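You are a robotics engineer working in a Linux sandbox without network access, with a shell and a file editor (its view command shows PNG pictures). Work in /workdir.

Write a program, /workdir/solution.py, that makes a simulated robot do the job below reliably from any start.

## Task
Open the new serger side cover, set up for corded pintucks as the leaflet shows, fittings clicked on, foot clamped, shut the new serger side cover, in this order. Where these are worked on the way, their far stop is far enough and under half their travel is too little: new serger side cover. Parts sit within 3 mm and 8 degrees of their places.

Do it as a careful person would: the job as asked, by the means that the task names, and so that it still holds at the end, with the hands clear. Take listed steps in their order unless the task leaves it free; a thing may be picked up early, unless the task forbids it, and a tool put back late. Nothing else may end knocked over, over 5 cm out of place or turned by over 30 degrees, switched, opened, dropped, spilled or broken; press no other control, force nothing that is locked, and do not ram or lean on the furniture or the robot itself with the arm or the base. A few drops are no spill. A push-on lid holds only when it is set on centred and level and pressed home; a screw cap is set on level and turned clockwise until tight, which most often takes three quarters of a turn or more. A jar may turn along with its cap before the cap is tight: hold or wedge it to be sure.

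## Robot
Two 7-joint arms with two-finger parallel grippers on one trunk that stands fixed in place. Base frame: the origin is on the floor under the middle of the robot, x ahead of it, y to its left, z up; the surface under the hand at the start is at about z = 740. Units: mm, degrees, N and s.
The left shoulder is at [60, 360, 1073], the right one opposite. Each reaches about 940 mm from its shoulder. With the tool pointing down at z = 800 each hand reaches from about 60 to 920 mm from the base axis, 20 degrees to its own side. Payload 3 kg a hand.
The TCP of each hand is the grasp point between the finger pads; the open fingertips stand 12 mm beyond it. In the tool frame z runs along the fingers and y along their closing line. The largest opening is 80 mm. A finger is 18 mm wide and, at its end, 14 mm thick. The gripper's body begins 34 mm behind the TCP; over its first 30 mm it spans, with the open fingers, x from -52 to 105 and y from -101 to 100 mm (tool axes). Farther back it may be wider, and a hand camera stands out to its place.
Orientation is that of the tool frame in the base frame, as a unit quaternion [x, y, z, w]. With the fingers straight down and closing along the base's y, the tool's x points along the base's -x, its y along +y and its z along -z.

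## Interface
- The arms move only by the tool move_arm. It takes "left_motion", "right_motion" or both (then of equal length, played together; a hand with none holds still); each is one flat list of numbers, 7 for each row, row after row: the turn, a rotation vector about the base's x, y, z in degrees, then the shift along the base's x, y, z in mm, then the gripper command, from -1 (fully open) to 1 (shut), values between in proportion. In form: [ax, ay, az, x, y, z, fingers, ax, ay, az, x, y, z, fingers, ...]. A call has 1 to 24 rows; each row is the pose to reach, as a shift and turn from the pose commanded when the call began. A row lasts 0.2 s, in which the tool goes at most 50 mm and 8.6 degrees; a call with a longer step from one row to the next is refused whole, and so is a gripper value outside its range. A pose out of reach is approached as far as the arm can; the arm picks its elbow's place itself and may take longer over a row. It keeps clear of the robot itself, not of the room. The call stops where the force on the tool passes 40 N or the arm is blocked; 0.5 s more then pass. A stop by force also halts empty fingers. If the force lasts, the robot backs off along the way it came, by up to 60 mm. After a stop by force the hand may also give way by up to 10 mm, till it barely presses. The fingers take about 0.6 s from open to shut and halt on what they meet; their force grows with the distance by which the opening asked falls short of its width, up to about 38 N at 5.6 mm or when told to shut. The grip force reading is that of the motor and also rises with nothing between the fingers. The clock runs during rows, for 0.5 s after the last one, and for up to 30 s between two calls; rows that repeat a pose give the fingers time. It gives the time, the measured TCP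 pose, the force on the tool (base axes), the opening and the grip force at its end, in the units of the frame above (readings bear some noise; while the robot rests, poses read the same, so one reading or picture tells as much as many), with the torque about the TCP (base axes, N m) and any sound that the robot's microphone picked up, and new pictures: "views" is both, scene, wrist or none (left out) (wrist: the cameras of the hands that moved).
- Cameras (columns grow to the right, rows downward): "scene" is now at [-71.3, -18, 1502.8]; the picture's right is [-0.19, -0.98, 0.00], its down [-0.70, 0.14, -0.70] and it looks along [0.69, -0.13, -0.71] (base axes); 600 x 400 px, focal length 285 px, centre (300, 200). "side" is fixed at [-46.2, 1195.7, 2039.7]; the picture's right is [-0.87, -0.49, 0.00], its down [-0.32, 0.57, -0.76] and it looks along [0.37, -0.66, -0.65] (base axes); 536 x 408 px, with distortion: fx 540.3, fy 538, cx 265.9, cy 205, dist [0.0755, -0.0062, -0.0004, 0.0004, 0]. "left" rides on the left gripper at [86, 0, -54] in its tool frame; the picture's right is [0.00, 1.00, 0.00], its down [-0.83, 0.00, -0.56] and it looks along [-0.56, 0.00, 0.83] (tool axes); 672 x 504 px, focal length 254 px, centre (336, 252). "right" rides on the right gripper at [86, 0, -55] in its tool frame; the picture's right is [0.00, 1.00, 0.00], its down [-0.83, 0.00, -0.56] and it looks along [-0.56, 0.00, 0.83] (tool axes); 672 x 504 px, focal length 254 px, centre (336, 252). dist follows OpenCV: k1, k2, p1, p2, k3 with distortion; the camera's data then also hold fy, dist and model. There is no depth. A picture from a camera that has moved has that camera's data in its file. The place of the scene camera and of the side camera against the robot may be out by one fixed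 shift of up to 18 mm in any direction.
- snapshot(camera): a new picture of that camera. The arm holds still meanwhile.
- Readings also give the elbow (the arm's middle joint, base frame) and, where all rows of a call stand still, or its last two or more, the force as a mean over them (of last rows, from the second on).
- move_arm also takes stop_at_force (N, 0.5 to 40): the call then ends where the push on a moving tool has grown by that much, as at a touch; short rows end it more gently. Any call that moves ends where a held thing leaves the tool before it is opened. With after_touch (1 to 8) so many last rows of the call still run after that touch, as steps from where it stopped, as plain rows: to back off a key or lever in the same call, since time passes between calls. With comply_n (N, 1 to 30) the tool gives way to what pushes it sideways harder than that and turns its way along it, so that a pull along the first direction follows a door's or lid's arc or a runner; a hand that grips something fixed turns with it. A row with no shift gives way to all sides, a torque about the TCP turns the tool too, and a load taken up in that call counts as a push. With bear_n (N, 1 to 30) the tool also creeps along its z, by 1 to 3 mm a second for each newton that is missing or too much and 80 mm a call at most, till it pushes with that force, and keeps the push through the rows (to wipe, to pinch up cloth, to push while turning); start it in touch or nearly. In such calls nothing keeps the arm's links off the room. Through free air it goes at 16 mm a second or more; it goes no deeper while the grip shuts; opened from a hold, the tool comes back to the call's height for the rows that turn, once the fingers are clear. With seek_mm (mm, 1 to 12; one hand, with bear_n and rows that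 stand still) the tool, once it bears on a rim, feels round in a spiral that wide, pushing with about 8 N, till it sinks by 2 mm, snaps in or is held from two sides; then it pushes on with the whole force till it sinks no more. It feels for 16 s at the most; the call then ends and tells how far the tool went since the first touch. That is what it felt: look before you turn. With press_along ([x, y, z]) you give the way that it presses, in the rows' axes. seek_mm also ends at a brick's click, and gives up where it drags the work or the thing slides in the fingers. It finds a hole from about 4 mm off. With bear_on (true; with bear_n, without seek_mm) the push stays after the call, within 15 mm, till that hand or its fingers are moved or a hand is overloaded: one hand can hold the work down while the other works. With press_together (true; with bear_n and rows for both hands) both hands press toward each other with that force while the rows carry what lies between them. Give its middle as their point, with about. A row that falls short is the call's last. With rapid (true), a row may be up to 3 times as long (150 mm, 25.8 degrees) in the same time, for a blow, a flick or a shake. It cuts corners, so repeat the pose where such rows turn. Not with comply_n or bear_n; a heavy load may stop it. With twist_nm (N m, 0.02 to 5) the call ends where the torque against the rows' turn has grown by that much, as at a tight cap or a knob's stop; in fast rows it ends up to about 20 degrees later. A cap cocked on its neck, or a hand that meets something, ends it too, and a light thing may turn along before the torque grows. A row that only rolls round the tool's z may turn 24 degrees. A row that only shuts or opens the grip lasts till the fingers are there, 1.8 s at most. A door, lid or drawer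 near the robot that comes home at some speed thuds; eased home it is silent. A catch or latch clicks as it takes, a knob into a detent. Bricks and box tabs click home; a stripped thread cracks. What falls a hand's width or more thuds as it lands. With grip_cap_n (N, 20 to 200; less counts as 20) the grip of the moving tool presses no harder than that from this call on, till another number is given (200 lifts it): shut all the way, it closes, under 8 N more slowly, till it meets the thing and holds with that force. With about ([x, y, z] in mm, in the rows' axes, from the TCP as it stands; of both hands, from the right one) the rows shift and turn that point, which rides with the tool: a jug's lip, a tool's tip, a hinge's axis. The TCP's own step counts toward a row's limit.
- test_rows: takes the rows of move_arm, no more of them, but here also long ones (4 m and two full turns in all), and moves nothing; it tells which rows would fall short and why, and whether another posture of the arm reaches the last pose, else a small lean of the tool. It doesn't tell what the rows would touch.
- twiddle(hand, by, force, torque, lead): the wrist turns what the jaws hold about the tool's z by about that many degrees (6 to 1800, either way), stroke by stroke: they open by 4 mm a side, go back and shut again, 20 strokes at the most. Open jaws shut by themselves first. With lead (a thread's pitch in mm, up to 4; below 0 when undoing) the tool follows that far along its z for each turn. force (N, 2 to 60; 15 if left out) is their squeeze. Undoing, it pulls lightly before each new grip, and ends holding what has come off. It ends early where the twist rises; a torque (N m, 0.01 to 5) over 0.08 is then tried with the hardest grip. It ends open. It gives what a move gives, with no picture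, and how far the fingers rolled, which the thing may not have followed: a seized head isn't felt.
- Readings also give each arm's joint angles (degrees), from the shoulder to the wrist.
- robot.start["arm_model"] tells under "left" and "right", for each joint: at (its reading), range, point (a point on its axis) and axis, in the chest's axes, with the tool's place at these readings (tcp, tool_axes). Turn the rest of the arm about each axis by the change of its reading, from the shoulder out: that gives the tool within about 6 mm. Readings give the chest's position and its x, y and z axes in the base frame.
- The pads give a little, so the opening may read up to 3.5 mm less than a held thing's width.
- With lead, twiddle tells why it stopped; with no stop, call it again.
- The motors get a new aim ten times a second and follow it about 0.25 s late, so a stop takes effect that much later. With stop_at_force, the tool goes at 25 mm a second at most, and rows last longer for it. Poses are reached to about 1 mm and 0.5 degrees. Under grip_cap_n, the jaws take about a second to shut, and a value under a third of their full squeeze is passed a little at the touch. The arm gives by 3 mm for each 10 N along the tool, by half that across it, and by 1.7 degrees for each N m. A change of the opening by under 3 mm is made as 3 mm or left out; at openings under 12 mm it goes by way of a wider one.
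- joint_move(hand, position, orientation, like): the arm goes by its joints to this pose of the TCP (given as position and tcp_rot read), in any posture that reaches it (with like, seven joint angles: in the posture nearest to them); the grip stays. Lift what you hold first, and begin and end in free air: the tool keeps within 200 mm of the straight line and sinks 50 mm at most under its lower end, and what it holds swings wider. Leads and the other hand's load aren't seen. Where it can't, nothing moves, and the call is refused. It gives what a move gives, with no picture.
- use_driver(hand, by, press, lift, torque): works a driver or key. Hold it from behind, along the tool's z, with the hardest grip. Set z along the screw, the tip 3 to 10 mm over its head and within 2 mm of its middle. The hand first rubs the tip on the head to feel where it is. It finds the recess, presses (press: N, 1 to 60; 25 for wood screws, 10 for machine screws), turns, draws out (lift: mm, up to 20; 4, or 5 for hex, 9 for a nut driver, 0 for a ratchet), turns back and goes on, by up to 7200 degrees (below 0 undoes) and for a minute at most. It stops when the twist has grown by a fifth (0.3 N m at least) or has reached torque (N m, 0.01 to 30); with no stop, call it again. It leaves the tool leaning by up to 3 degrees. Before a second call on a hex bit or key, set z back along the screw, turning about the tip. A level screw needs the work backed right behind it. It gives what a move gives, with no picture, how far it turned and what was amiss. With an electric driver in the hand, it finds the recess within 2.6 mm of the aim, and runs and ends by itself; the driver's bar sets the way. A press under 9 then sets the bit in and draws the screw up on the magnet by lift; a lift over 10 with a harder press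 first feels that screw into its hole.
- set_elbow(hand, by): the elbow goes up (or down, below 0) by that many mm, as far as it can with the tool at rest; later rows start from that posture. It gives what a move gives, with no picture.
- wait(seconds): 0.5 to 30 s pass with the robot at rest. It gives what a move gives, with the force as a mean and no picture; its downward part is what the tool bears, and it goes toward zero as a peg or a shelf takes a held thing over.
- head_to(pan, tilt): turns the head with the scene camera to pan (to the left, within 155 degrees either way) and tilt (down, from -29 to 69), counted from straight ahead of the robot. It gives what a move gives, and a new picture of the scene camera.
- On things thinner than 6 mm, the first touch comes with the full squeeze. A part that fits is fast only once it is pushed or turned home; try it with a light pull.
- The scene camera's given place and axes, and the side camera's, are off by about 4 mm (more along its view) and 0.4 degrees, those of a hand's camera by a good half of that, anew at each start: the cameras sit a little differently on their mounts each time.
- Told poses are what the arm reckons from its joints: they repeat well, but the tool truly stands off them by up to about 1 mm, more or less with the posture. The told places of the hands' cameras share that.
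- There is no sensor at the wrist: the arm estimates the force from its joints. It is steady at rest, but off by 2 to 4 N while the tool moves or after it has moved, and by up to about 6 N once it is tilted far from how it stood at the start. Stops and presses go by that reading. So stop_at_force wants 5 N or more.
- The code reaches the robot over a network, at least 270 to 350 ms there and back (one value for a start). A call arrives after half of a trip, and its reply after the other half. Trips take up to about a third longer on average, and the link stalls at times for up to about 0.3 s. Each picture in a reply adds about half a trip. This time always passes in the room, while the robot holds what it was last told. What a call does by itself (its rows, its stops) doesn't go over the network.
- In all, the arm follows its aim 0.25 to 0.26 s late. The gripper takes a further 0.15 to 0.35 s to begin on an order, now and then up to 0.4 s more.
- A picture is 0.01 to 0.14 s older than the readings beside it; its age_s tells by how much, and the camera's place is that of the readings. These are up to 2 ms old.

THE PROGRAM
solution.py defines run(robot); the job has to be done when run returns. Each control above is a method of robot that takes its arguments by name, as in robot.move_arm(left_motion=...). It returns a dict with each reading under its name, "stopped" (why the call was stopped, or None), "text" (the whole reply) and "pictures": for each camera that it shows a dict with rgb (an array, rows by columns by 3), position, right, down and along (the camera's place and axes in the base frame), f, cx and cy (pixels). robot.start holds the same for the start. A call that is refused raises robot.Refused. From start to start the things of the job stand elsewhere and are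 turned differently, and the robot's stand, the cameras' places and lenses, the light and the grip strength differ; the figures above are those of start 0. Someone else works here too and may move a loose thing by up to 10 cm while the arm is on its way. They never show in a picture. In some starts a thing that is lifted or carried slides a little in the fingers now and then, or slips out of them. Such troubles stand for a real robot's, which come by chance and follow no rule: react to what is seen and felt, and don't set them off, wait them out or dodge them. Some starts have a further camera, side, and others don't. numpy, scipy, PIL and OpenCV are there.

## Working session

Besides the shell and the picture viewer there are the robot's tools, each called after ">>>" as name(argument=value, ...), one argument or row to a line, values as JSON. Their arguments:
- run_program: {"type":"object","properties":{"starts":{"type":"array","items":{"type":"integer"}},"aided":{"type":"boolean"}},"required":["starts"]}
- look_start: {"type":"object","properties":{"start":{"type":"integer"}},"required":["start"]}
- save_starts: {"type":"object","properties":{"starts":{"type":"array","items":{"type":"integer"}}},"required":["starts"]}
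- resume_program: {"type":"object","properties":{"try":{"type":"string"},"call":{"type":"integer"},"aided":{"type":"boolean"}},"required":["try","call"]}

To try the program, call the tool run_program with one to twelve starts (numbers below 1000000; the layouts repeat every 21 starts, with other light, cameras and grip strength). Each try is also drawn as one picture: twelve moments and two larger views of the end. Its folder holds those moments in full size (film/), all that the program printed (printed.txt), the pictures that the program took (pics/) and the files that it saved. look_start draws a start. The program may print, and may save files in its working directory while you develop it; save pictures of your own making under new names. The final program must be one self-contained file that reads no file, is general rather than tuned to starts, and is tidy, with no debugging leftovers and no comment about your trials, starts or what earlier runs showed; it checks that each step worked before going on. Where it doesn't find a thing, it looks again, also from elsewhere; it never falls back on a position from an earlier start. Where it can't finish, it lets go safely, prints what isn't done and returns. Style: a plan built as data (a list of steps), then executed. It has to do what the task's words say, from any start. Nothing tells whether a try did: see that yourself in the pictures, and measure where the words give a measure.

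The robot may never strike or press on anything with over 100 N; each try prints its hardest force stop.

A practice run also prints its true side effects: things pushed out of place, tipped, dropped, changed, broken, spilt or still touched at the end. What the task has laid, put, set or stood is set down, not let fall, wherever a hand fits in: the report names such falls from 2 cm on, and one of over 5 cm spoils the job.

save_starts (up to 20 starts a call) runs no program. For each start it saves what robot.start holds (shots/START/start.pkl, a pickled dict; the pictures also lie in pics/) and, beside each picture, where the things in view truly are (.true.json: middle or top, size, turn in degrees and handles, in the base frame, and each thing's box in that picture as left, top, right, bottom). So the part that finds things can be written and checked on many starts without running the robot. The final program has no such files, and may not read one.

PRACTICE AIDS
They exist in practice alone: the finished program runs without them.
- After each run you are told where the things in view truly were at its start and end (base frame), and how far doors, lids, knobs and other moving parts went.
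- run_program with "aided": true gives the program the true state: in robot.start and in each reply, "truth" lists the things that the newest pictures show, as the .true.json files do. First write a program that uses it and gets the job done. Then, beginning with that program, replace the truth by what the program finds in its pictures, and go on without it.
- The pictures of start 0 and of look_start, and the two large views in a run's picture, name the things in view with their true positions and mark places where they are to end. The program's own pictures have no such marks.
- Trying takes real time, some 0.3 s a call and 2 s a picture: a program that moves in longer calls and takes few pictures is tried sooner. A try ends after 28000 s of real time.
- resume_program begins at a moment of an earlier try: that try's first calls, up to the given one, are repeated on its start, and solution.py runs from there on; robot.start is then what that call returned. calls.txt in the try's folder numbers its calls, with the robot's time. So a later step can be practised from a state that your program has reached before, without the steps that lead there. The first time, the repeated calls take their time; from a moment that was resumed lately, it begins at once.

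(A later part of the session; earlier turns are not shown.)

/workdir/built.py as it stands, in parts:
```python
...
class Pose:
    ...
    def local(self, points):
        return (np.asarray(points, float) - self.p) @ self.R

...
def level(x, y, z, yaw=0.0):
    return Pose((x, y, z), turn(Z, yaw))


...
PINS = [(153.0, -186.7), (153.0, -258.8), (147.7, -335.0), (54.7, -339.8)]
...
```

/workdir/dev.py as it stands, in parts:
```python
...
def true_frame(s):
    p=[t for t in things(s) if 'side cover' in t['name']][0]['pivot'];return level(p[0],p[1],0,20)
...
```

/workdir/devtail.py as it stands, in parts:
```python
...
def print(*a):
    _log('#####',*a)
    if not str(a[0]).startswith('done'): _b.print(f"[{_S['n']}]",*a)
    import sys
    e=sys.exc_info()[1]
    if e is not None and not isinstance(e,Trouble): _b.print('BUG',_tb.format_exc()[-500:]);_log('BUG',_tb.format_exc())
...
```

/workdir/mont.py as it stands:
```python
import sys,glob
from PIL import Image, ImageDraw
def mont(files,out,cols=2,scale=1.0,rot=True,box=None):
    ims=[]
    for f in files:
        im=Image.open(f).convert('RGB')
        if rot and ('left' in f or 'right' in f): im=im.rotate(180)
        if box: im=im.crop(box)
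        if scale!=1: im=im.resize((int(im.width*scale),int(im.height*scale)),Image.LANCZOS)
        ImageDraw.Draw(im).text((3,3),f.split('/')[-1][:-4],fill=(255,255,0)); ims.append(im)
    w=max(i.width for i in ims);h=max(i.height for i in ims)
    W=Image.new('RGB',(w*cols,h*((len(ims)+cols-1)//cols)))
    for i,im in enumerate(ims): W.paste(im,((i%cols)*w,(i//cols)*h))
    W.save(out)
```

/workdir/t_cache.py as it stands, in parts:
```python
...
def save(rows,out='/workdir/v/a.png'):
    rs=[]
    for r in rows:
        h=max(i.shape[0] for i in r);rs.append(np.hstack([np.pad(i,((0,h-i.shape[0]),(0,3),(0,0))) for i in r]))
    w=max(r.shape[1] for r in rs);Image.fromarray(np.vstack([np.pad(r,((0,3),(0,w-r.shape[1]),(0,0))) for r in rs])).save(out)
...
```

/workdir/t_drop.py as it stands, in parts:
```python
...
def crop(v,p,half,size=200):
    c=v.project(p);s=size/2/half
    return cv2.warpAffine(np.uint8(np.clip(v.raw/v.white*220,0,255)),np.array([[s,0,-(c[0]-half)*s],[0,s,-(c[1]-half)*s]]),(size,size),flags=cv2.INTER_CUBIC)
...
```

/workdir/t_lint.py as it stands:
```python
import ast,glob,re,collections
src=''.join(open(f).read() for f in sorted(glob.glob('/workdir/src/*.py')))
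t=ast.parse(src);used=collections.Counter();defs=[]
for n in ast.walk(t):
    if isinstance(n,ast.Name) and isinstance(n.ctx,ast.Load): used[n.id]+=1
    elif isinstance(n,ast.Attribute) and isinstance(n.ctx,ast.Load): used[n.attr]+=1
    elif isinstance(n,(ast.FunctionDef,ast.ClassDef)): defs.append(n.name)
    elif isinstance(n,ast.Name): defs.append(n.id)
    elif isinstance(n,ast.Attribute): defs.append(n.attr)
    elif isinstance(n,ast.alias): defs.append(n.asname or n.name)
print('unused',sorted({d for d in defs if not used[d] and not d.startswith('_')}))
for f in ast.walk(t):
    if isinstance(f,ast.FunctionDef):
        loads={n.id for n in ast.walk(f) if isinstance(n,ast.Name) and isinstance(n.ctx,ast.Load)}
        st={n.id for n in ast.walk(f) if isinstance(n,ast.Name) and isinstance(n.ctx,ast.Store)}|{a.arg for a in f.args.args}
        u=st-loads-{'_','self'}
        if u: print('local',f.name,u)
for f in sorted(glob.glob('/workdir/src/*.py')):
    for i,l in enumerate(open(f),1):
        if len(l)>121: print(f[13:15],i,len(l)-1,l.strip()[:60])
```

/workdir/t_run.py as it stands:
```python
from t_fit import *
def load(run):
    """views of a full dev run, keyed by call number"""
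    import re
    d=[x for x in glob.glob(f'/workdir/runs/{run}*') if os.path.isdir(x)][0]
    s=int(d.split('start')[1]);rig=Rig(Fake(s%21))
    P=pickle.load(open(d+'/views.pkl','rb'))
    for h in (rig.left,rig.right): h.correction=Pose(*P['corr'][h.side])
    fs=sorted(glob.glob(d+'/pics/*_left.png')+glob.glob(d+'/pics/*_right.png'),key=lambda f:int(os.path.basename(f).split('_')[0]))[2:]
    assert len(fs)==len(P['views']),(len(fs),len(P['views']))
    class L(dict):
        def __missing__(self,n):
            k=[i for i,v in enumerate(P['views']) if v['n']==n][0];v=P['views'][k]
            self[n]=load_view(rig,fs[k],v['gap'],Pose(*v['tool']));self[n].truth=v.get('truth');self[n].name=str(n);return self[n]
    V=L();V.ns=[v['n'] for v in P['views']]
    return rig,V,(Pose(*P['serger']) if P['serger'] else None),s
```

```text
done: put the yellow cone on the middle pin
done: put the orange cone on the left pin
done: put the blue cone on the right pin
done: put the cord reel on the front pin
done: click the cap on over the reel
done: stand the thread bar in the mast
done: turn the bar's long arm to the left
done: click the bar home
done: shut the side cover
done: take the hands clear

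start 185: the program ran to its end; ended at 1218 s after 600 calls; force stops 0; side effects: none; picture: runs/074_start185/film.png
truly, at the start (base frame, mm): new serger side cover middle [579.0, -69.0, 809.0], turned to -0.0 degrees (shut 0.0, open 55.0); corded tuck foot middle [701.0, 251.0, 764.0], turned -83.0 degrees; cone holder middle [613.0, -399.0, 762.0], turned -114.0 degrees; serger cone middle [779.0, -529.0, 796.0], turned -83.0 degrees; cone holder middle [679.0, -531.0, 762.0], turned -87.0 degrees; serger cone middle [783.0, -636.0, 796.0], turned -97.0 degrees; cone holder middle [611.0, -592.0, 762.0], turned -88.0 degrees; serger cone middle [773.0, -397.0, 796.0], turned -55.0 degrees; cord reel middle [497.0, -394.0, 758.0], turned -87.0 degrees; pintuck guide middle [711.0, 201.0, 763.0], turned -83.0 degrees; reel cap middle [699.0, -453.0, 746.0], turned -96.0 degrees; thread bar middle [974.0, -464.0, 840.0], turned 172.0 degrees; new serger hem selector middle [671.0, -282.0, 964.0], slid to -0.0 (shut 0.0, open 14.0); new serger speed slider middle [626.0, -150.0, 959.0], slid to 0.0 (shut 0.0, open 20.0); new serger stitch length dial middle [722.0, -333.0, 962.0], turned to 90.0 degrees (shut 0.0, open 180.0); new serger presser foot lever middle [591.0, -2.0, 912.0], turned to 0.0 degrees (shut 0.0, open 50.0)
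truly, at the end (base frame, mm): new serger side cover middle [579.0, -69.0, 809.0], turned to 0.0 degrees (shut 0.0, open 55.0); corded tuck foot middle [614.0, -106.0, 859.0], turned -72.0 degrees; cone holder middle [825.0, -152.0, 971.0], turned -13.0 degrees; serger cone middle [824.0, -150.0, 1009.0], turned -163.0 degrees; cone holder middle [871.0, -293.0, 971.0], turned -72.0 degrees; serger cone middle [851.0, -219.0, 1009.0], turned -97.0 degrees; cone holder middle [850.0, -220.0, 971.0], turned 159.0 degrees; serger cone middle [872.0, -294.0, 1009.0], turned -45.0 degrees; cord reel middle [786.0, -329.0, 967.0], turned 133.0 degrees; pintuck guide middle [571.0, -118.0, 856.0], turned -71.0 degrees; reel cap middle [785.0, -330.0, 991.0], turned -66.0 degrees; thread bar middle [786.0, -222.0, 1198.0], turned -70.0 degrees; new serger hem selector middle [671.0, -282.0, 964.0], slid to -0.0 (shut 0.0, open 14.0); new serger stitch length dial middle [722.0, -333.0, 962.0], turned to 90.0 degrees (shut 0.0, open 180.0)
truly, parts that move: new serger side cover turns from 0 (shut) to 55 (open) degrees: -0 at the start, -0 to 55 on the way, 0 at the end; new serger hem selector slides from 0 (shut) to 14 (open) mm: -0 at the start, -0 to -0 on the way, -0 at the end; new serger speed slider slides from 0 (shut) to 20 (open) mm: 0 at the start, 0 to 0 on the way, 0 at the end; new serger stitch length dial turns from 0 (shut) to 180 (open) degrees: 90 at the start, 90 to 90 on the way, 90 at the end; new serger presser foot lever turns from 0 (shut) to 50 (open) degrees: 0 at the start, 0 to 50 on the way, 50 at the end; new serger needle bar slides from 0 (shut) to 14 (open) mm: -0 at the start, -0 to -0 on the way, -0 at the end; new serger threading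 door turns from 0 (shut) to 85 (open) degrees: -0 at the start, -0 to -0 on the way, -0 at the end; new serger differential feed lever turns from -15 (shut) to 38 (open) degrees: -0 at the start, -0 to -0 on the way, -0 at the end
done: look the table over
done: lay the foot ready on the needle plate
done: lay the guide ready on the bed
done: open the side cover
done: slide the foot under the presser bar
done: clamp the foot with the lever
done: try the foot with a light pull
done: click the guide into its pocket
done: put a cone holder on the middle pin
done: put a cone holder on the left pin
done: put a cone holder on the right pin
done: put the yellow cone on the middle pin
done: put the orange cone on the left pin
done: put the blue cone on the right pin
done: put the cord reel on the front pin
done: click the cap on over the reel
done: stand the thread bar in the mast
done: turn the bar's long arm to the left
done: click the bar home
done: shut the side cover
done: take the hands clear

start 186: the program ran to its end; ended at 1177 s after 582 calls; force stops 0; side effects: none; picture: runs/074_start186/film.png
truly, at the start (base frame, mm): new serger side cover middle [479.0, 131.0, 809.0], turned to -0.0 degrees (shut 0.0, open 55.0); corded tuck foot middle [523.0, 464.0, 764.0], turned -96.0 degrees; cone holder middle [575.0, -253.0, 762.0], turned -87.0 degrees; serger cone middle [741.0, -335.0, 796.0], turned -108.0 degrees; cone holder middle [656.0, -217.0, 762.0], turned -125.0 degrees; serger cone middle [694.0, -417.0, 796.0], turned -92.0 degrees; cone holder middle [535.0, -429.0, 762.0], turned -65.0 degrees; serger cone middle [555.0, -127.0, 796.0], turned -121.0 degrees; cord reel middle [486.0, -204.0, 758.0], turned -84.0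 degrees; pintuck guide middle [521.0, 412.0, 763.0], turned -96.0 degrees; reel cap middle [487.0, -273.0, 746.0], turned -83.0 degrees; thread bar middle [904.0, -250.0, 840.0], turned 180.0 degrees; new serger stitch length dial middle [622.0, -133.0, 962.0], turned to 90.0 degrees (shut 0.0, open 180.0); new serger hem selector middle [571.0, -82.0, 964.0], slid to -0.0 (shut 0.0, open 14.0); new serger presser foot lever middle [491.0, 198.0, 912.0], turned to 0.0 degrees (shut 0.0, open 50.0); new serger speed slider middle [526.0, 50.0, 959.0], slid to 0.0 (shut 0.0, open 20.0)
truly, at the end (base frame, mm): new serger side cover middle [479.0, 131.0, 809.0], turned to -0.0 degrees (shut 0.0, open 55.0); corded tuck foot middle [513.0, 94.0, 859.0], turned -70.0 degrees; cone holder middle [750.0, -20.0, 971.0], turned 159.0 degrees; serger cone middle [725.0, 48.0, 1009.0], turned -103.0 degrees; cone holder middle [771.0, -94.0, 971.0], turned -55.0 degrees; serger cone middle [749.0, -21.0, 1009.0], turned -152.0 degrees; cone holder middle [725.0, 47.0, 971.0], turned 120.0 degrees; serger cone middle [771.0, -94.0, 1009.0], turned -76.0 degrees; cord reel middle [685.0, -130.0, 967.0], turned 66.0 degrees; pintuck guide middle [470.0, 82.0, 856.0], turned -71.0 degrees; reel cap middle [685.0, -130.0, 991.0], turned -53.0 degrees; thread bar middle [686.0, -23.0, 1198.0], turned -69.0 degrees; new serger presser foot lever middle [496.0, 200.0, 900.0], turned to 50.0 degrees (shut 0.0, open 50.0)
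truly, parts that move: new serger side cover turns from 0 (shut) to 55 (open) degrees: -0 at the start, -0 to 55 on the way, -0 at the end; new serger stitch length dial turns from 0 (shut) to 180 (open) degrees: 90 at the start, 90 to 90 on the way, 90 at the end; new serger hem selector slides from 0 (shut) to 14 (open) mm: -0 at the start, -0 to -0 on the way, -0 at the end; new serger presser foot lever turns from 0 (shut) to 50 (open) degrees: 0 at the start, 0 to 50 on the way, 50 at the end; new serger speed slider slides from 0 (shut) to 20 (open) mm: 0 at the start, 0 to 0 on the way, 0 at the end; new serger presser bar slides from 0 (shut) to 7 (open) mm: 0 at the start, 0 to 6.5 on the way, 6.5 at the end; new serger needle bar slides from 0 (shut) to 14 (open) mm: -0 at the start, -0 to -0 on the way, -0 at the end; new serger looper cover turns from 0 (shut) to 80 (open) degrees: 0 at the start, 0 to 0 on the way, 0 at the end
done: look the table over
done: lay the foot ready on the needle plate
done: lay the guide ready on the bed
done: open the side cover
done: slide the foot under the presser bar
done: clamp the foot with the lever
done: try the foot with a light pull
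done: click the guide into its pocket
done: put a cone holder on the middle pin
done: put a cone holder on the left pin
done: put a cone holder on the right pin
done: put the yellow cone on the middle pin
done: put the orange cone on the left pin
done: put the blue cone on the right pin
done: put the cord reel on the front pin
done: click the cap on over the reel
done: stand the thread bar in the mast
done: turn the bar's long arm to the left
done: click the bar home
done: shut the side cover
done: take the hands clear

start 187: the program ran to its end; ended at 1311 s after 625 calls; force stops 1, the hardest at 40 N; side effects: none; picture: runs/074_start187/film.png
truly, at the start (base frame, mm): new serger side cover middle [379.0, -69.0, 809.0], turned to -0.0 degrees (shut 0.0, open 55.0); corded tuck foot middle [429.0, 231.0, 764.0], turned -97.0 degrees; cone holder middle [553.0, -393.0, 762.0], turned -117.0 degrees; serger cone middle [646.0, -516.0, 796.0], turned -99.0 degrees; cone holder middle [403.0, -440.0, 762.0], turned -90.0 degrees; serger cone middle [618.0, -623.0, 796.0], turned -78.0 degrees; cone holder middle [479.0, -613.0, 762.0], turned -122.0 degrees; serger cone middle [559.0, -471.0, 796.0], turned -92.0 degrees; cord reel middle [467.0, -357.0, 758.0], turned -121.0 degrees; pintuck guide middle [426.0, 180.0, 763.0], turned -97.0 degrees; reel cap middle [402.0, -542.0, 746.0], turned -76.0 degrees; thread bar middle [751.0, -380.0, 840.0], turned -162.0 degrees; new serger stitch length dial middle [522.0, -333.0, 962.0], turned to 90.0 degrees (shut 0.0, open 180.0); new serger speed slider middle [426.0, -150.0, 959.0], slid to 0.0 (shut 0.0, open 20.0); new serger hem selector middle [471.0, -282.0, 964.0], slid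 to -0.0 (shut 0.0, open 14.0); new serger presser foot lever middle [391.0, -2.0, 912.0], turned to 0.0 degrees (shut 0.0, open 50.0)
truly, at the end (base frame, mm): new serger side cover middle [379.0, -69.0, 809.0], turned to 0.0 degrees (shut 0.0, open 55.0); corded tuck foot middle [414.0, -107.0, 859.0], turned -70.0 degrees; cone holder middle [671.0, -294.0, 971.0], turned -68.0 degrees; serger cone middle [625.0, -154.0, 1009.0], turned -100.0 degrees; cone holder middle [626.0, -152.0, 971.0], turned 116.0 degrees; serger cone middle [650.0, -222.0, 1009.0], turned -48.0 degrees; cone holder middle [650.0, -221.0, 971.0], turned 83.0 degrees; serger cone middle [671.0, -295.0, 1009.0], turned -112.0 degrees; cord reel middle [586.0, -330.0, 967.0], turned -30.0 degrees; pintuck guide middle [371.0, -118.0, 856.0], turned -72.0 degrees; reel cap middle [586.0, -330.0, 991.0], turned -48.0 degrees; thread bar middle [586.0, -222.0, 1198.0], turned -69.0 degrees; new serger stitch length dial middle [522.0, -333.0, 962.0], turned to 90.0 degrees (shut 0.0, open 180.0); new serger hem selector middle [471.0, -282.0, 964.0], slid to -0.0 (shut 0.0, open 14.0); new serger speed slider middle [426.0, -150.0, 959.0], slid to 0.0 (shut 0.0, open 20.0); new serger threading door middle [474.0, -281.0, 850.0], turned to -0.0 degrees (shut 0.0, open 85.0)
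truly, parts that move: new serger side cover turns from 0 (shut) to 55 (open) degrees: -0 at the start, -0 to 55 on the way, 0 at the end; new serger stitch length dial turns from 0 (shut) to 180 (open) degrees: 90 at the start, 90 to 90 on the way, 90 at the end; new serger speed slider slides from 0 (shut) to 20 (open) mm: 0 at the start, 0 to 0 on the way, 0 at the end; new serger hem selector slides from 0 (shut) to 14 (open) mm: -0 at the start, -0 to -0 on the way, -0 at the end; new serger presser foot lever turns from 0 (shut) to 50 (open) degrees: 0 at the start, 0 to 50 on the way, 50 at the end; new serger threading door turns from 0 (shut) to 85 (open) degrees: -0 at the start, -0 to -0 on the way, -0 at the end; new serger needle bar slides from 0 (shut) to 14 (open) mm: -0 at the start, -0 to -0 on the way, -0 at the end; new serger differential feed lever turns from -15 (shut) to 38 (open) degrees: -0 at the start, -0 to -0 on the way, -0 at the end
done: look the table over
done: lay the foot ready on the needle plate
done: lay the guide ready on the bed
done: open the side cover
done: slide the foot under the presser bar
done: clamp the foot with the lever
done: try the foot with a light pull
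done: click the guide into its pocket
done: put a cone holder on the middle pin
done: put a cone holder on the left pin
done: put a cone holder on the right pin
done: put the yellow cone on the middle pin
done: put the orange cone on the left pin
done: put the blue cone on the right pin
done: put the cord reel on the front pin
done: click the cap on over the reel
done: stand the thread bar in the mast
done: turn the bar's long arm to the left
done: click the bar home
done: shut the side cover
done: take the hands clear

start 188: the program ran to its end; ended at 1114 s after 552 calls; force stops 0; side effects: none; picture: runs/074_start188/film.png
truly, at the start (base frame, mm): new serger side cover middle [479.0, 31.0, 809.0], turned to -0.0 degrees (shut 0.0, open 55.0); corded tuck foot middle [523.0, 235.0, 764.0], turned -106.0 degrees; cone holder middle [528.0, -231.0, 762.0], turned -95.0 degrees; serger cone middle [680.0, -429.0, 796.0], turned -82.0 degrees; cone holder middle [549.0, -336.0, 762.0], turned -90.0 degrees; serger cone middle [780.0, -459.0, 796.0], turned -82.0 degrees; cone holder middle [673.0, -526.0, 762.0], turned -52.0 degrees; serger cone middle [668.0, -342.0, 796.0], turned -113.0 degrees; cord reel middle [617.0, -251.0, 758.0], turned -74.0 degrees; pintuck guide middle [513.0, 185.0, 763.0], turned -106.0 degrees; reel cap middle [477.0, -313.0, 746.0], turned -105.0 degrees; thread bar middle [978.0, -323.0, 840.0], turned 177.0 degrees; new serger hem selector middle [571.0, -182.0, 964.0], slid to -0.0 (shut 0.0, open 14.0); new serger stitch length dial middle [622.0, -233.0, 962.0], turned to 90.0 degrees (shut 0.0, open 180.0); new serger speed slider middle [526.0, -50.0, 959.0], slid to 0.0 (shut 0.0, open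 20.0); new serger presser foot lever middle [491.0, 98.0, 912.0], turned to 0.0 degrees (shut 0.0, open 50.0)
truly, at the end (base frame, mm): new serger side cover middle [479.0, 31.0, 809.0], turned to 0.0 degrees (shut 0.0, open 55.0); corded tuck foot middle [514.0, -6.0, 859.0], turned -69.0 degrees; cone holder middle [771.0, -194.0, 971.0], turned -29.0 degrees; serger cone middle [725.0, -55.0, 1009.0], turned -82.0 degrees; cone holder middle [725.0, -53.0, 971.0], turned 115.0 degrees; serger cone middle [749.0, -122.0, 1009.0], turned -57.0 degrees; cone holder middle [750.0, -121.0, 971.0], turned -88.0 degrees; serger cone middle [771.0, -195.0, 1009.0], turned -73.0 degrees; cord reel middle [685.0, -231.0, 967.0], turned -80.0 degrees; pintuck guide middle [470.0, -18.0, 856.0], turned -70.0 degrees; reel cap middle [685.0, -230.0, 991.0], turned -76.0 degrees; thread bar middle [686.0, -122.0, 1198.0], turned -70.0 degrees; new serger stitch length dial middle [622.0, -233.0, 962.0], turned to 90.0 degrees (shut 0.0, open 180.0); new serger hem selector middle [571.0, -182.0, 964.0], slid to -0.0 (shut 0.0, open 14.0)
truly, parts that move: new serger side cover turns from 0 (shut) to 55 (open) degrees: -0 at the start, -0 to 55 on the way, 0 at the end; new serger hem selector slides from 0 (shut) to 14 (open) mm: -0 at the start, -0 to -0 on the way, -0 at the end; new serger stitch length dial turns from 0 (shut) to 180 (open) degrees: 90 at the start, 90 to 90 on the way, 90 at the end; new serger speed slider slides from 0 (shut) to 20 (open) mm: 0 at the start, 0 to 0 on the way, 0 at the end; new serger presser foot lever turns from 0 (shut) to 50 (open) degrees: 0 at the start, 0 to 50 on the way, 50 at the end; new serger threading door turns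 from 0 (shut) to 85 (open) degrees: -0 at the start, -0 to -0 on the way, -0 at the end; new serger needle bar slides from 0 (shut) to 14 (open) mm: -0 at the start, -0 to -0 on the way, -0 at the end; new serger presser bar slides from 0 (shut) to 7 (open) mm: 0 at the start, 0 to 6.6 on the way, 6.5 at the end
done: look the table over
done: lay the foot ready on the needle plate
done: lay the guide ready on the bed
done: open the side cover
done: slide the foot under the presser bar
done: clamp the foot with the lever
done: try the foot with a light pull
done: click the guide into its pocket
trouble: put a cone holder on the middle pin: no longer in its place: holder 1
done: put a cone holder on the middle pin
done: put a cone holder on the left pin
done: put a cone holder on the right pin
done: put the yellow cone on the middle pin
done: put the orange cone on the left pin
done: put the blue cone on the right pin
done: put the cord reel on the front pin
done: click the cap on over the reel
done: stand the thread bar in the mast
done: turn the bar's long arm to the left
done: click the bar home
done: shut the side cover
done: take the hands clear

start 189: the program ran to its end; ended at 1284 s after 649 calls; force stops 0; side effects: none; picture: runs/074_start189/film.png
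truly, at the start (base frame, mm): new serger side cover middle [479.0, 31.0, 809.0], turned to -0.0 degrees (shut 0.0, open 55.0); corded tuck foot middle [593.0, 250.0, 764.0], turned -81.0 degrees; cone holder middle [605.0, -250.0, 762.0], turned -110.0 degrees; serger cone middle [760.0, -444.0, 796.0], turned -95.0 degrees; cone holder middle [587.0, -406.0, 762.0], turned -95.0 degrees; serger cone middle [675.0, -543.0, 796.0], turned -88.0 degrees; cone holder middle [547.0, -521.0, 762.0], turned -95.0 degrees; serger cone middle [663.0, -399.0, 796.0], turned -106.0 degrees; cord reel middle [394.0, -301.0, 758.0], turned -106.0 degrees; pintuck guide middle [605.0, 200.0, 763.0], turned -81.0 degrees; reel cap middle [512.0, -310.0, 746.0], turned -103.0 degrees; thread bar middle [830.0, -279.0, 840.0], turned -177.0 degrees; new serger stitch length dial middle [622.0, -233.0, 962.0], turned to 90.0 degrees (shut 0.0, open 180.0); new serger hem selector middle [571.0, -182.0, 964.0], slid to -0.0 (shut 0.0, open 14.0); new serger speed slider middle [526.0, -50.0, 959.0], slid to 0.0 (shut 0.0, open 20.0); new serger presser foot lever middle [491.0, 98.0, 912.0], turned to 0.0 degrees (shut 0.0, open 50.0)
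truly, at the end (base frame, mm): new serger side cover middle [479.0, 31.0, 809.0], turned to -0.0 degrees (shut 0.0, open 55.0); corded tuck foot middle [514.0, -7.0, 859.0], turned -68.0 degrees; cone holder middle [771.0, -193.0, 971.0], turned -80.0 degrees; serger cone middle [725.0, -53.0, 1009.0], turned -85.0 degrees; cone holder middle [725.0, -52.0, 971.0], turned 110.0 degrees; serger cone middle [749.0, -121.0, 1009.0], turned -68.0 degrees; cone holder middle [750.0, -120.0, 971.0], turned 110.0 degrees; serger cone middle [772.0, -194.0, 1009.0], turned -66.0 degrees; cord reel middle [685.0, -229.0, 967.0], turned 90.0 degrees; pintuck guide middle [470.0, -18.0, 856.0], turned -69.0 degrees; reel cap middle [685.0, -230.0, 991.0], turned -74.0 degrees; thread bar middle [686.0, -123.0, 1198.0], turned -69.0 degrees; new serger stitch length dial middle [622.0, -233.0, 962.0], turned to 90.0 degrees (shut 0.0, open 180.0); new serger hem selector middle [571.0, -182.0, 964.0], slid to -0.0 (shut 0.0, open 14.0)
truly, parts that move: new serger side cover turns from 0 (shut) to 55 (open) degrees: -0 at the start, -0 to 55 on the way, -0 at the end; new serger stitch length dial turns from 0 (shut) to 180 (open) degrees: 90 at the start, 90 to 90 on the way, 90 at the end; new serger hem selector slides from 0 (shut) to 14 (open) mm: -0 at the start, -0 to -0 on the way, -0 at the end; new serger speed slider slides from 0 (shut) to 20 (open) mm: 0 at the start, 0 to 0 on the way, 0 at the end; new serger presser foot lever turns from 0 (shut) to 50 (open) degrees: 0 at the start, 0 to 50 on the way, 50 at the end; new serger threading door turns from 0 (shut) to 85 (open) degrees: -0 at the start, -0 to -0 on the way, -0 at the end; new serger needle bar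 slides from 0 (shut) to 14 (open) mm: -0 at the start, -0 to -0 on the way, -0 at the end; new serger presser bar slides from 0 (shut) to 7 (open) mm: 0 at the start, 0 to 6.6 on the way, 6.6 at the end
done: look the table over
done: lay the foot ready on the needle plate
done: lay the guide ready on the bed
done: open the side cover
done: slide the foot under the presser bar
done: clamp the foot with the lever
done: try the foot with a light pull
done: click the guide into its pocket
done: put a cone holder on the middle pin
done: put a cone holder on the left pin
done: put a cone holder on the right pin
trouble: put the yellow cone on the middle pin: what was gripped has slipped out of the fingers
done: put the yellow cone on the middle pin
done: put the orange cone on the left pin
done: put the blue cone on the right pin
done: put the cord reel on the front pin
done: click the cap on over the reel
done: stand the thread bar in the mast
trouble: turn the bar's long arm to the left: the bar wasn't seen as expected
done: turn the bar's long arm to the left
done: click the bar home
done: shut the side cover
done: take the hands clear

start 190: the program ran to its end; ended at 1577 s after 785 calls; force stops 0; side effects: none; picture: runs/074_start190/film.png
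truly, at the start (base frame, mm): new serger side cover middle [479.0, 31.0, 809.0], turned to -0.0 degrees (shut 0.0, open 55.0); corded tuck foot middle [540.0, 351.0, 764.0], turned -122.0 degrees; cone holder middle [505.0, -313.0, 762.0], turned -121.0 degrees; serger cone middle [785.0, -312.0, 796.0], turned -88.0 degrees; cone holder middle [658.0, -373.0, 762.0], turned -93.0 degrees; serger cone middle [746.0, -524.0, 796.0], turned -126.0 degrees; cone holder middle [514.0, -512.0, 762.0], turned -77.0 degrees; serger cone middle [545.0, -224.0, 796.0], turned -102.0 degrees; cord reel middle [395.0, -276.0, 758.0], turned -111.0 degrees; pintuck guide middle [517.0, 305.0, 763.0], turned -122.0 degrees; reel cap middle [591.0, -345.0, 746.0], turned -55.0 degrees; thread bar middle [972.0, -294.0, 840.0], turned -154.0 degrees; new serger hem selector middle [571.0, -182.0, 964.0], slid to -0.0 (shut 0.0, open 14.0); new serger stitch length dial middle [622.0, -233.0, 962.0], turned to 90.0 degrees (shut 0.0, open 180.0); new serger speed slider middle [526.0, -50.0, 959.0], slid to 0.0 (shut 0.0, open 20.0); new serger threading door middle [574.0, -181.0, 850.0], turned to -0.0 degrees (shut 0.0, open 85.0)
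truly, at the end (base frame, mm): new serger side cover middle [479.0, 31.0, 809.0], turned to -0.0 degrees (shut 0.0, open 55.0); corded tuck foot middle [514.0, -7.0, 859.0], turned -70.0 degrees; cone holder middle [750.0, -121.0, 971.0], turned 84.0 degrees; serger cone middle [725.0, -53.0, 1009.0], turned -163.0 degrees; cone holder middle [771.0, -194.0, 971.0], turned -153.0 degrees; serger cone middle [750.0, -121.0, 1009.0], turned -106.0 degrees; cone holder middle [725.0, -53.0, 971.0], turned 128.0 degrees; serger cone middle [770.0, -193.0, 1009.0], turned -77.0 degrees; cord reel middle [685.0, -230.0, 967.0], turned 59.0 degrees; pintuck guide middle [470.0, -18.0, 856.0], turned -71.0 degrees; reel cap middle [686.0, -230.0, 991.0], turned -22.0 degrees; thread bar middle [686.0, -122.0, 1198.0], turned -70.0 degrees; new serger stitch length dial middle [622.0, -233.0, 962.0], turned to 90.0 degrees (shut 0.0, open 180.0); new serger hem selector middle [571.0, -182.0, 964.0], slid to -0.0 (shut 0.0, open 14.0)
truly, parts that move: new serger side cover turns from 0 (shut) to 55 (open) degrees: -0 at the start, -0 to 55 on the way, -0 at the end; new serger hem selector slides from 0 (shut) to 14 (open) mm: -0 at the start, -0 to -0 on the way, -0 at the end; new serger stitch length dial turns from 0 (shut) to 180 (open) degrees: 90 at the start, 90 to 90 on the way, 90 at the end; new serger speed slider slides from 0 (shut) to 20 (open) mm: 0 at the start, 0 to 0 on the way, 0 at the end; new serger threading door turns from 0 (shut) to 85 (open) degrees: -0 at the start, -0 to -0 on the way, -0 at the end; new serger presser foot lever turns from 0 (shut) to 50 (open) degrees: 0 at the start, 0 to 50 on the way, 50 at the end; new serger needle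 bar slides from 0 (shut) to 14 (open) mm: -0 at the start, -0 to -0 on the way, -0 at the end; new serger presser bar slides from 0 (shut) to 7 (open) mm: 0 at the start, 0 to 6.5 on the way, 6.5 at the end
done: look the table over
done: lay the foot ready on the needle plate
done: lay the guide ready on the bed
done: open the side cover
done: slide the foot under the presser bar
done: clamp the foot with the lever
done: try the foot with a light pull
done: click the guide into its pocket
done: put a cone holder on the middle pin
done: put a cone holder on the left pin
trouble: put a cone holder on the right pin: what was gripped has slipped out of the fingers
done: put a cone holder on the right pin
done: put the yellow cone on the middle pin
done: put the orange cone on the left pin
trouble: put the blue cone on the right pin: what was gripped has slipped out of the fingers
done: put the blue cone on the right pin
done: put the cord reel on the front pin
trouble: click the cap on over the reel: what was gripped has slipped out of the fingers
trouble: click the cap on over the reel: no longer in its place: cap
done: click the cap on over the reel
done: stand the thread bar in the mast
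done: turn the bar's long arm to the left
done: click the bar home
done: shut the side cover
done: take the hands clear

start 191: the program ran to its end; ended at 1573 s after 729 calls; force stops 0; side effects: none; picture: runs/074_start191/film.png
truly, at the start (base frame, mm): new serger side cover middle [529.0, 81.0, 809.0], turned to -0.0 degrees (shut 0.0, open 55.0); corded tuck foot middle [741.0, 295.0, 764.0], turned -105.0 degrees; cone holder middle [636.0, -294.0, 762.0], turned -71.0 degrees; serger cone middle [708.0, -381.0, 796.0], turned -90.0 degrees; cone holder middle [631.0, -380.0, 762.0], turned -81.0 degrees; serger cone middle [715.0, -494.0, 796.0], turned -101.0 degrees; cone holder middle [558.0, -476.0, 762.0], turned -114.0 degrees; serger cone middle [822.0, -223.0, 796.0], turned -102.0 degrees; cord reel middle [536.0, -241.0, 758.0], turned -83.0 degrees; pintuck guide middle [731.0, 245.0, 763.0], turned -105.0 degrees; reel cap middle [440.0, -235.0, 746.0], turned -88.0 degrees; thread bar middle [927.0, -355.0, 840.0], turned -154.0 degrees; new serger presser foot lever middle [541.0, 148.0, 912.0], turned to 0.0 degrees (shut 0.0, open 50.0); new serger speed slider middle [576.0, 0.0, 959.0], slid to 0.0 (shut 0.0, open 20.0); new serger presser bar middle [600.0, 57.0, 898.0], slid to 0.0 (shut 0.0, open 7.0); new serger needle bar middle [565.0, 44.0, 891.0], slid to -0.0 (shut 0.0, open 14.0)
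truly, at the end (base frame, mm): new serger side cover middle [529.0, 81.0, 809.0], turned to 0.0 degrees (shut 0.0, open 55.0); corded tuck foot middle [563.0, 44.0, 859.0], turned -69.0 degrees; cone holder middle [775.0, -2.0, 971.0], turned 95.0 degrees; serger cone middle [775.0, -1.0, 1009.0], turned 81.0 degrees; cone holder middle [821.0, -143.0, 971.0], turned -52.0 degrees; serger cone middle [801.0, -69.0, 1009.0], turned -156.0 degrees; cone holder middle [800.0, -70.0, 971.0], turned 172.0 degrees; serger cone middle [821.0, -142.0, 1009.0], turned -117.0 degrees; cord reel middle [736.0, -179.0, 967.0], turned 53.0 degrees; pintuck guide middle [520.0, 32.0, 856.0], turned -70.0 degrees; reel cap middle [736.0, -180.0, 991.0], turned -58.0 degrees; thread bar middle [737.0, -72.0, 1198.0], turned -71.0 degrees
truly, parts that move: new serger side cover turns from 0 (shut) to 55 (open) degrees: -0 at the start, -0 to 55 on the way, 0 at the end; new serger presser foot lever turns from 0 (shut) to 50 (open) degrees: 0 at the start, 0 to 50 on the way, 50 at the end; new serger speed slider slides from 0 (shut) to 20 (open) mm: 0 at the start, 0 to 0 on the way, 0 at the end; new serger presser bar slides from 0 (shut) to 7 (open) mm: 0 at the start, 0 to 6.6 on the way, 6.5 at the end; new serger needle bar slides from 0 (shut) to 14 (open) mm: -0 at the start, -0 to -0 on the way, -0 at the end; new serger stitch length dial turns from 0 (shut) to 180 (open) degrees: 90 at the start, 90 to 90 on the way, 90 at the end; new serger hem selector slides from 0 (shut) to 14 (open) mm: -0 at the start, -0 to -0 on the way, -0 at the end; new serger threading door turns from 0 (shut) to 85 (open) degrees: -0 at the start, -0 to -0 on the way, -0 at the end
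done: look the table over
done: lay the foot ready on the needle plate
done: lay the guide ready on the bed
done: open the side cover
trouble: slide the foot under the presser bar: the fingers have missed the foot
trouble: slide the foot under the presser bar: the fingers have missed the foot
done: slide the foot under the presser bar
done: clamp the foot with the lever
done: try the foot with a light pull
trouble: click the guide into its pocket: the guide isn't where it was put
trouble: click the guide into its pocket: the guide has moved
trouble: click the guide into its pocket: the guide has moved
done: click the guide into its pocket
done: put a cone holder on the middle pin
done: put a cone holder on the left pin
done: put a cone holder on the right pin
done: put the yellow cone on the middle pin
done: put the orange cone on the left pin
done: put the blue cone on the right pin
done: put the cord reel on the front pin
done: click the cap on over the reel
done: stand the thread bar in the mast
done: turn the bar's long arm to the left
done: click the bar home
done: shut the side cover
done: take the hands clear
```

```bash
cd /workdir && export OMP_NUM_THREADS=1; cat > t_tmp.py <<'E'
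from t_final import *
E={182:((479,131),[(726,48),(752,-20),(772,-95)],[(726,48),(751,-20),(772,-94)],(686,-130),(514,93),(470,82),(687,-22)),
183:((479,131),[(725,48),(749,-20),(772,-94)],[(725,48),(750,-21),(771,-93)],(686,-130),(514,93),(470,82),(686,-22)),
184:((429,81),[(674,-3),(700,-72),(722,-145)],[(675,-3),(700,-71),(721,-144)],(636,-181),(464,43),(420,32),(636,-73)),
185:((579,-69),[(824,-150),(851,-219),(872,-294)],[(825,-152),(850,-220),(871,-293)],(786,-329),(614,-106),(571,-118),(786,-222)),
186:((479,131),[(725,48),(749,-21),(771,-94)],[(725,47),(750,-20),(771,-94)],(685,-130),(513,94),(470,82),(686,-23)),
187:((379,-69),[(625,-154),(650,-222),(671,-295)],[(626,-152),(650,-221),(671,-294)],(586,-330),(414,-107),(371,-118),(586,-222)),
188:((479,31),[(725,-55),(749,-122),(771,-195)],[(725,-53),(750,-121),(771,-194)],(685,-231),(514,-6),(470,-18),(686,-122)),
189:((479,31),[(725,-53),(749,-121),(772,-194)],[(725,-52),(750,-120),(771,-193)],(685,-229),(514,-7),(470,-18),(686,-123)),
190:((479,31),[(725,-53),(750,-121),(770,-193)],[(725,-53),(750,-121),(771,-194)],(685,-230),(514,-7),(470,-18),(686,-122)),
191:((529,81),[(775,-1),(801,-69),(821,-142)],[(775,-2),(800,-70),(821,-143)],(736,-179),(563,44),(520,32),(737,-72))}
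for s,(c,cones,hs,reel,*_) in E.items():
    F=level(c[0]+39,c[1]+39,0,20);P=[F.at((*p,0))[:2] for p in PINS]
    d=lambda a,b:round(float(np.linalg.norm(np.array(a)-b)),1)
    print(s,'cones',[d(a,b) for a,b in zip(cones,P)],'holders',[d(a,b) for a,b in zip(hs,P)],'reel',d(reel,P[3]))
from mont import mont
fs_=[]
for s in (185,187,186,181):
    run=f'07{4 if s!=181 else 0}_start{s}';F=true_frame(s%21)
    fs=sorted(glob.glob(f'runs/{run}/pics/*_right.json'),key=lambda f:int(os.path.basename(f).split('_')[0]))
    at=[f for f in fs if np.linalg.norm(F.local(json.load(open(f))['position'])-(-201,-70,979))<4]
    print(s,[os.path.basename(f)[:3] for f in at]);fs_+= [at[1][:-4]+'png',at[-1][:-4]+'png']
mont(fs_[0::2]+fs_[1::2],'v/clamp.png',cols=4,scale=6.0,box=(312,108,372,178))
E
python t_tmp.py
python - <<'E'
from PIL import Image
W=Image.new('RGB',(5*330,2*330))
for k,s in enumerate(range(182,192)):
    im=Image.open(f'/workdir/runs/074_start{s}/film.png').convert('RGB').crop((150,610,480,940));W.paste(im,((k%5)*330,(k//5)*330))
W.save('/workdir/v/ends.png')
E
ls runs/074_start185/film
```

```text
182 cones [1.2, 1.9, 1.0] holders [1.2, 1.1, 0.7] reel 0.7
183 cones [1.3, 1.6, 0.7] holders [1.3, 0.3, 1.3] reel 0.7
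184 cones [1.6, 1.2, 1.0] holders [0.6, 0.3, 0.5] reel 0.6
185 cones [3.5, 2.0, 0.7] holders [1.3, 0.9, 1.3] reel 1.6
186 cones [1.3, 1.3, 0.5] holders [0.6, 0.9, 0.5] reel 0.9
187 cones [1.1, 1.2, 0.8] holders [1.2, 0.3, 0.5] reel 0.7
188 cones [2.0, 1.7, 0.8] holders [0.6, 0.3, 0.5] reel 0.7
189 cones [0.6, 1.3, 0.7] holders [1.3, 0.9, 1.3] reel 1.7
190 cones [0.6, 0.3, 1.9] holders [0.6, 0.3, 0.5] reel 0.9
191 cones [2.2, 2.0, 2.3] holders [1.3, 0.9, 1.3] reel 1.6
185 ['144', '172', '201', '221', '249', '251']
187 ['153', '183', '211', '238', '265', '284', '314']
186 ['147', '173', '197', '222', '239', '269', '271']
181 ['282', '305', '325', '344', '362', '383', '385', '408', '410', '432', '434', '457', '459', '481', '483', '503', '506', '527', '529']
00_0s.png
01_36s.png
02_100s.png
03_144s.png
04_203s.png
05_282s.png
06_390s.png
07_552s.png
08_768s.png
09_900s.png
10_1051s.png
11_1218s.png
```

View /workdir/v/clamp.png

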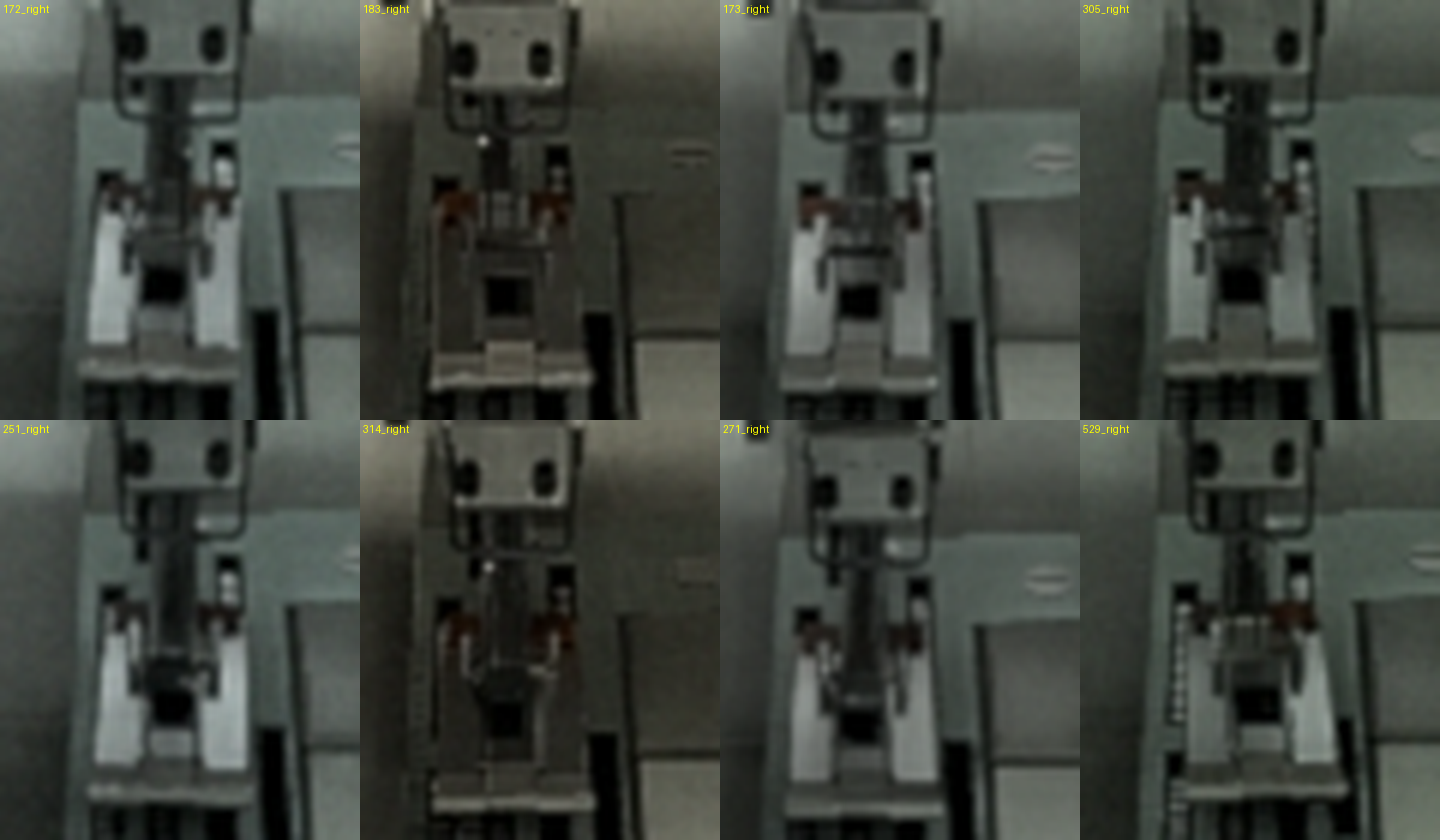

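View /workdir/v/ends.png

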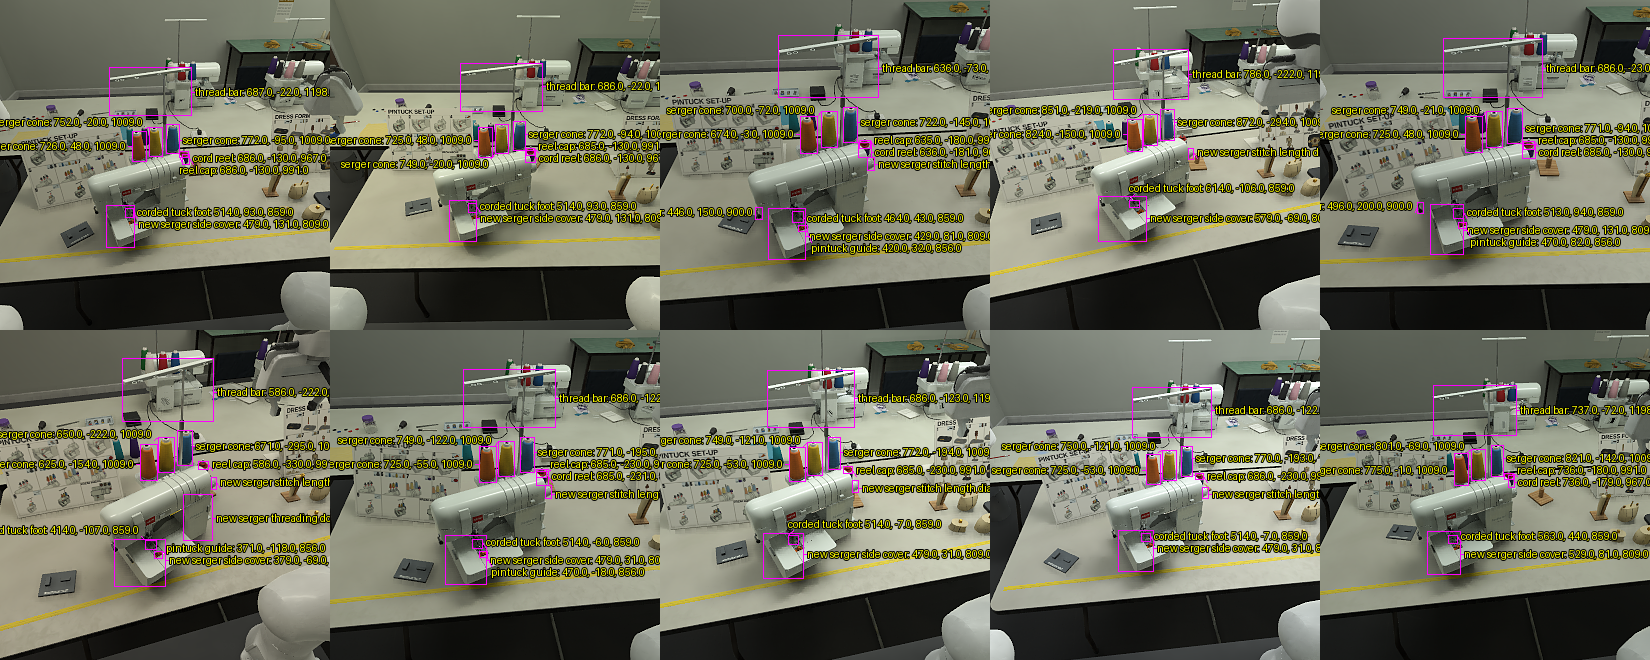

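```bash
cd /workdir && cmp solution.py runs/074_start191/solution.py && echo "same as tested"; grep -n "^import\|^from" solution.py; grep -nE "open\(|pickle|truth|_log|TODO|start [0-9]|trial|np\.load|imwrite" solution.py | grep -v "lies_open"; grep -n "print(" solution.py; head -12 solution.py; python t_lint.py
```

```text
same as tested
6:import collections
7:import contextlib
8:import copy
9:import functools
10:import itertools
11:import math
12:import re
14:import cv2
15:import numpy as np
16:from scipy import ndimage
17:from scipy.optimize import least_squares
18:from scipy.sparse.csgraph import dijkstra
19:from scipy.spatial import cKDTree, distance_matrix
20:from scipy.spatial.transform import Rotation
2491:            print(f"done: {title}")
2494:            print(f"trouble: {title}: {trouble}")
2505:            print("not done:", "; ".join(title for title, *_ in PLAN[number:]))
"""Sets a serger up for corded pintucks with two arms.

Lengths are in mm, angles in degrees, forces in N. Places on the serger are given in its own
frame (u to its back, v to its left, z up from the floor), whose origin is on the side cover's hinge.
"""
import collections
import contextlib
import copy
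import functools
import itertools
import math
import re
unused []
```

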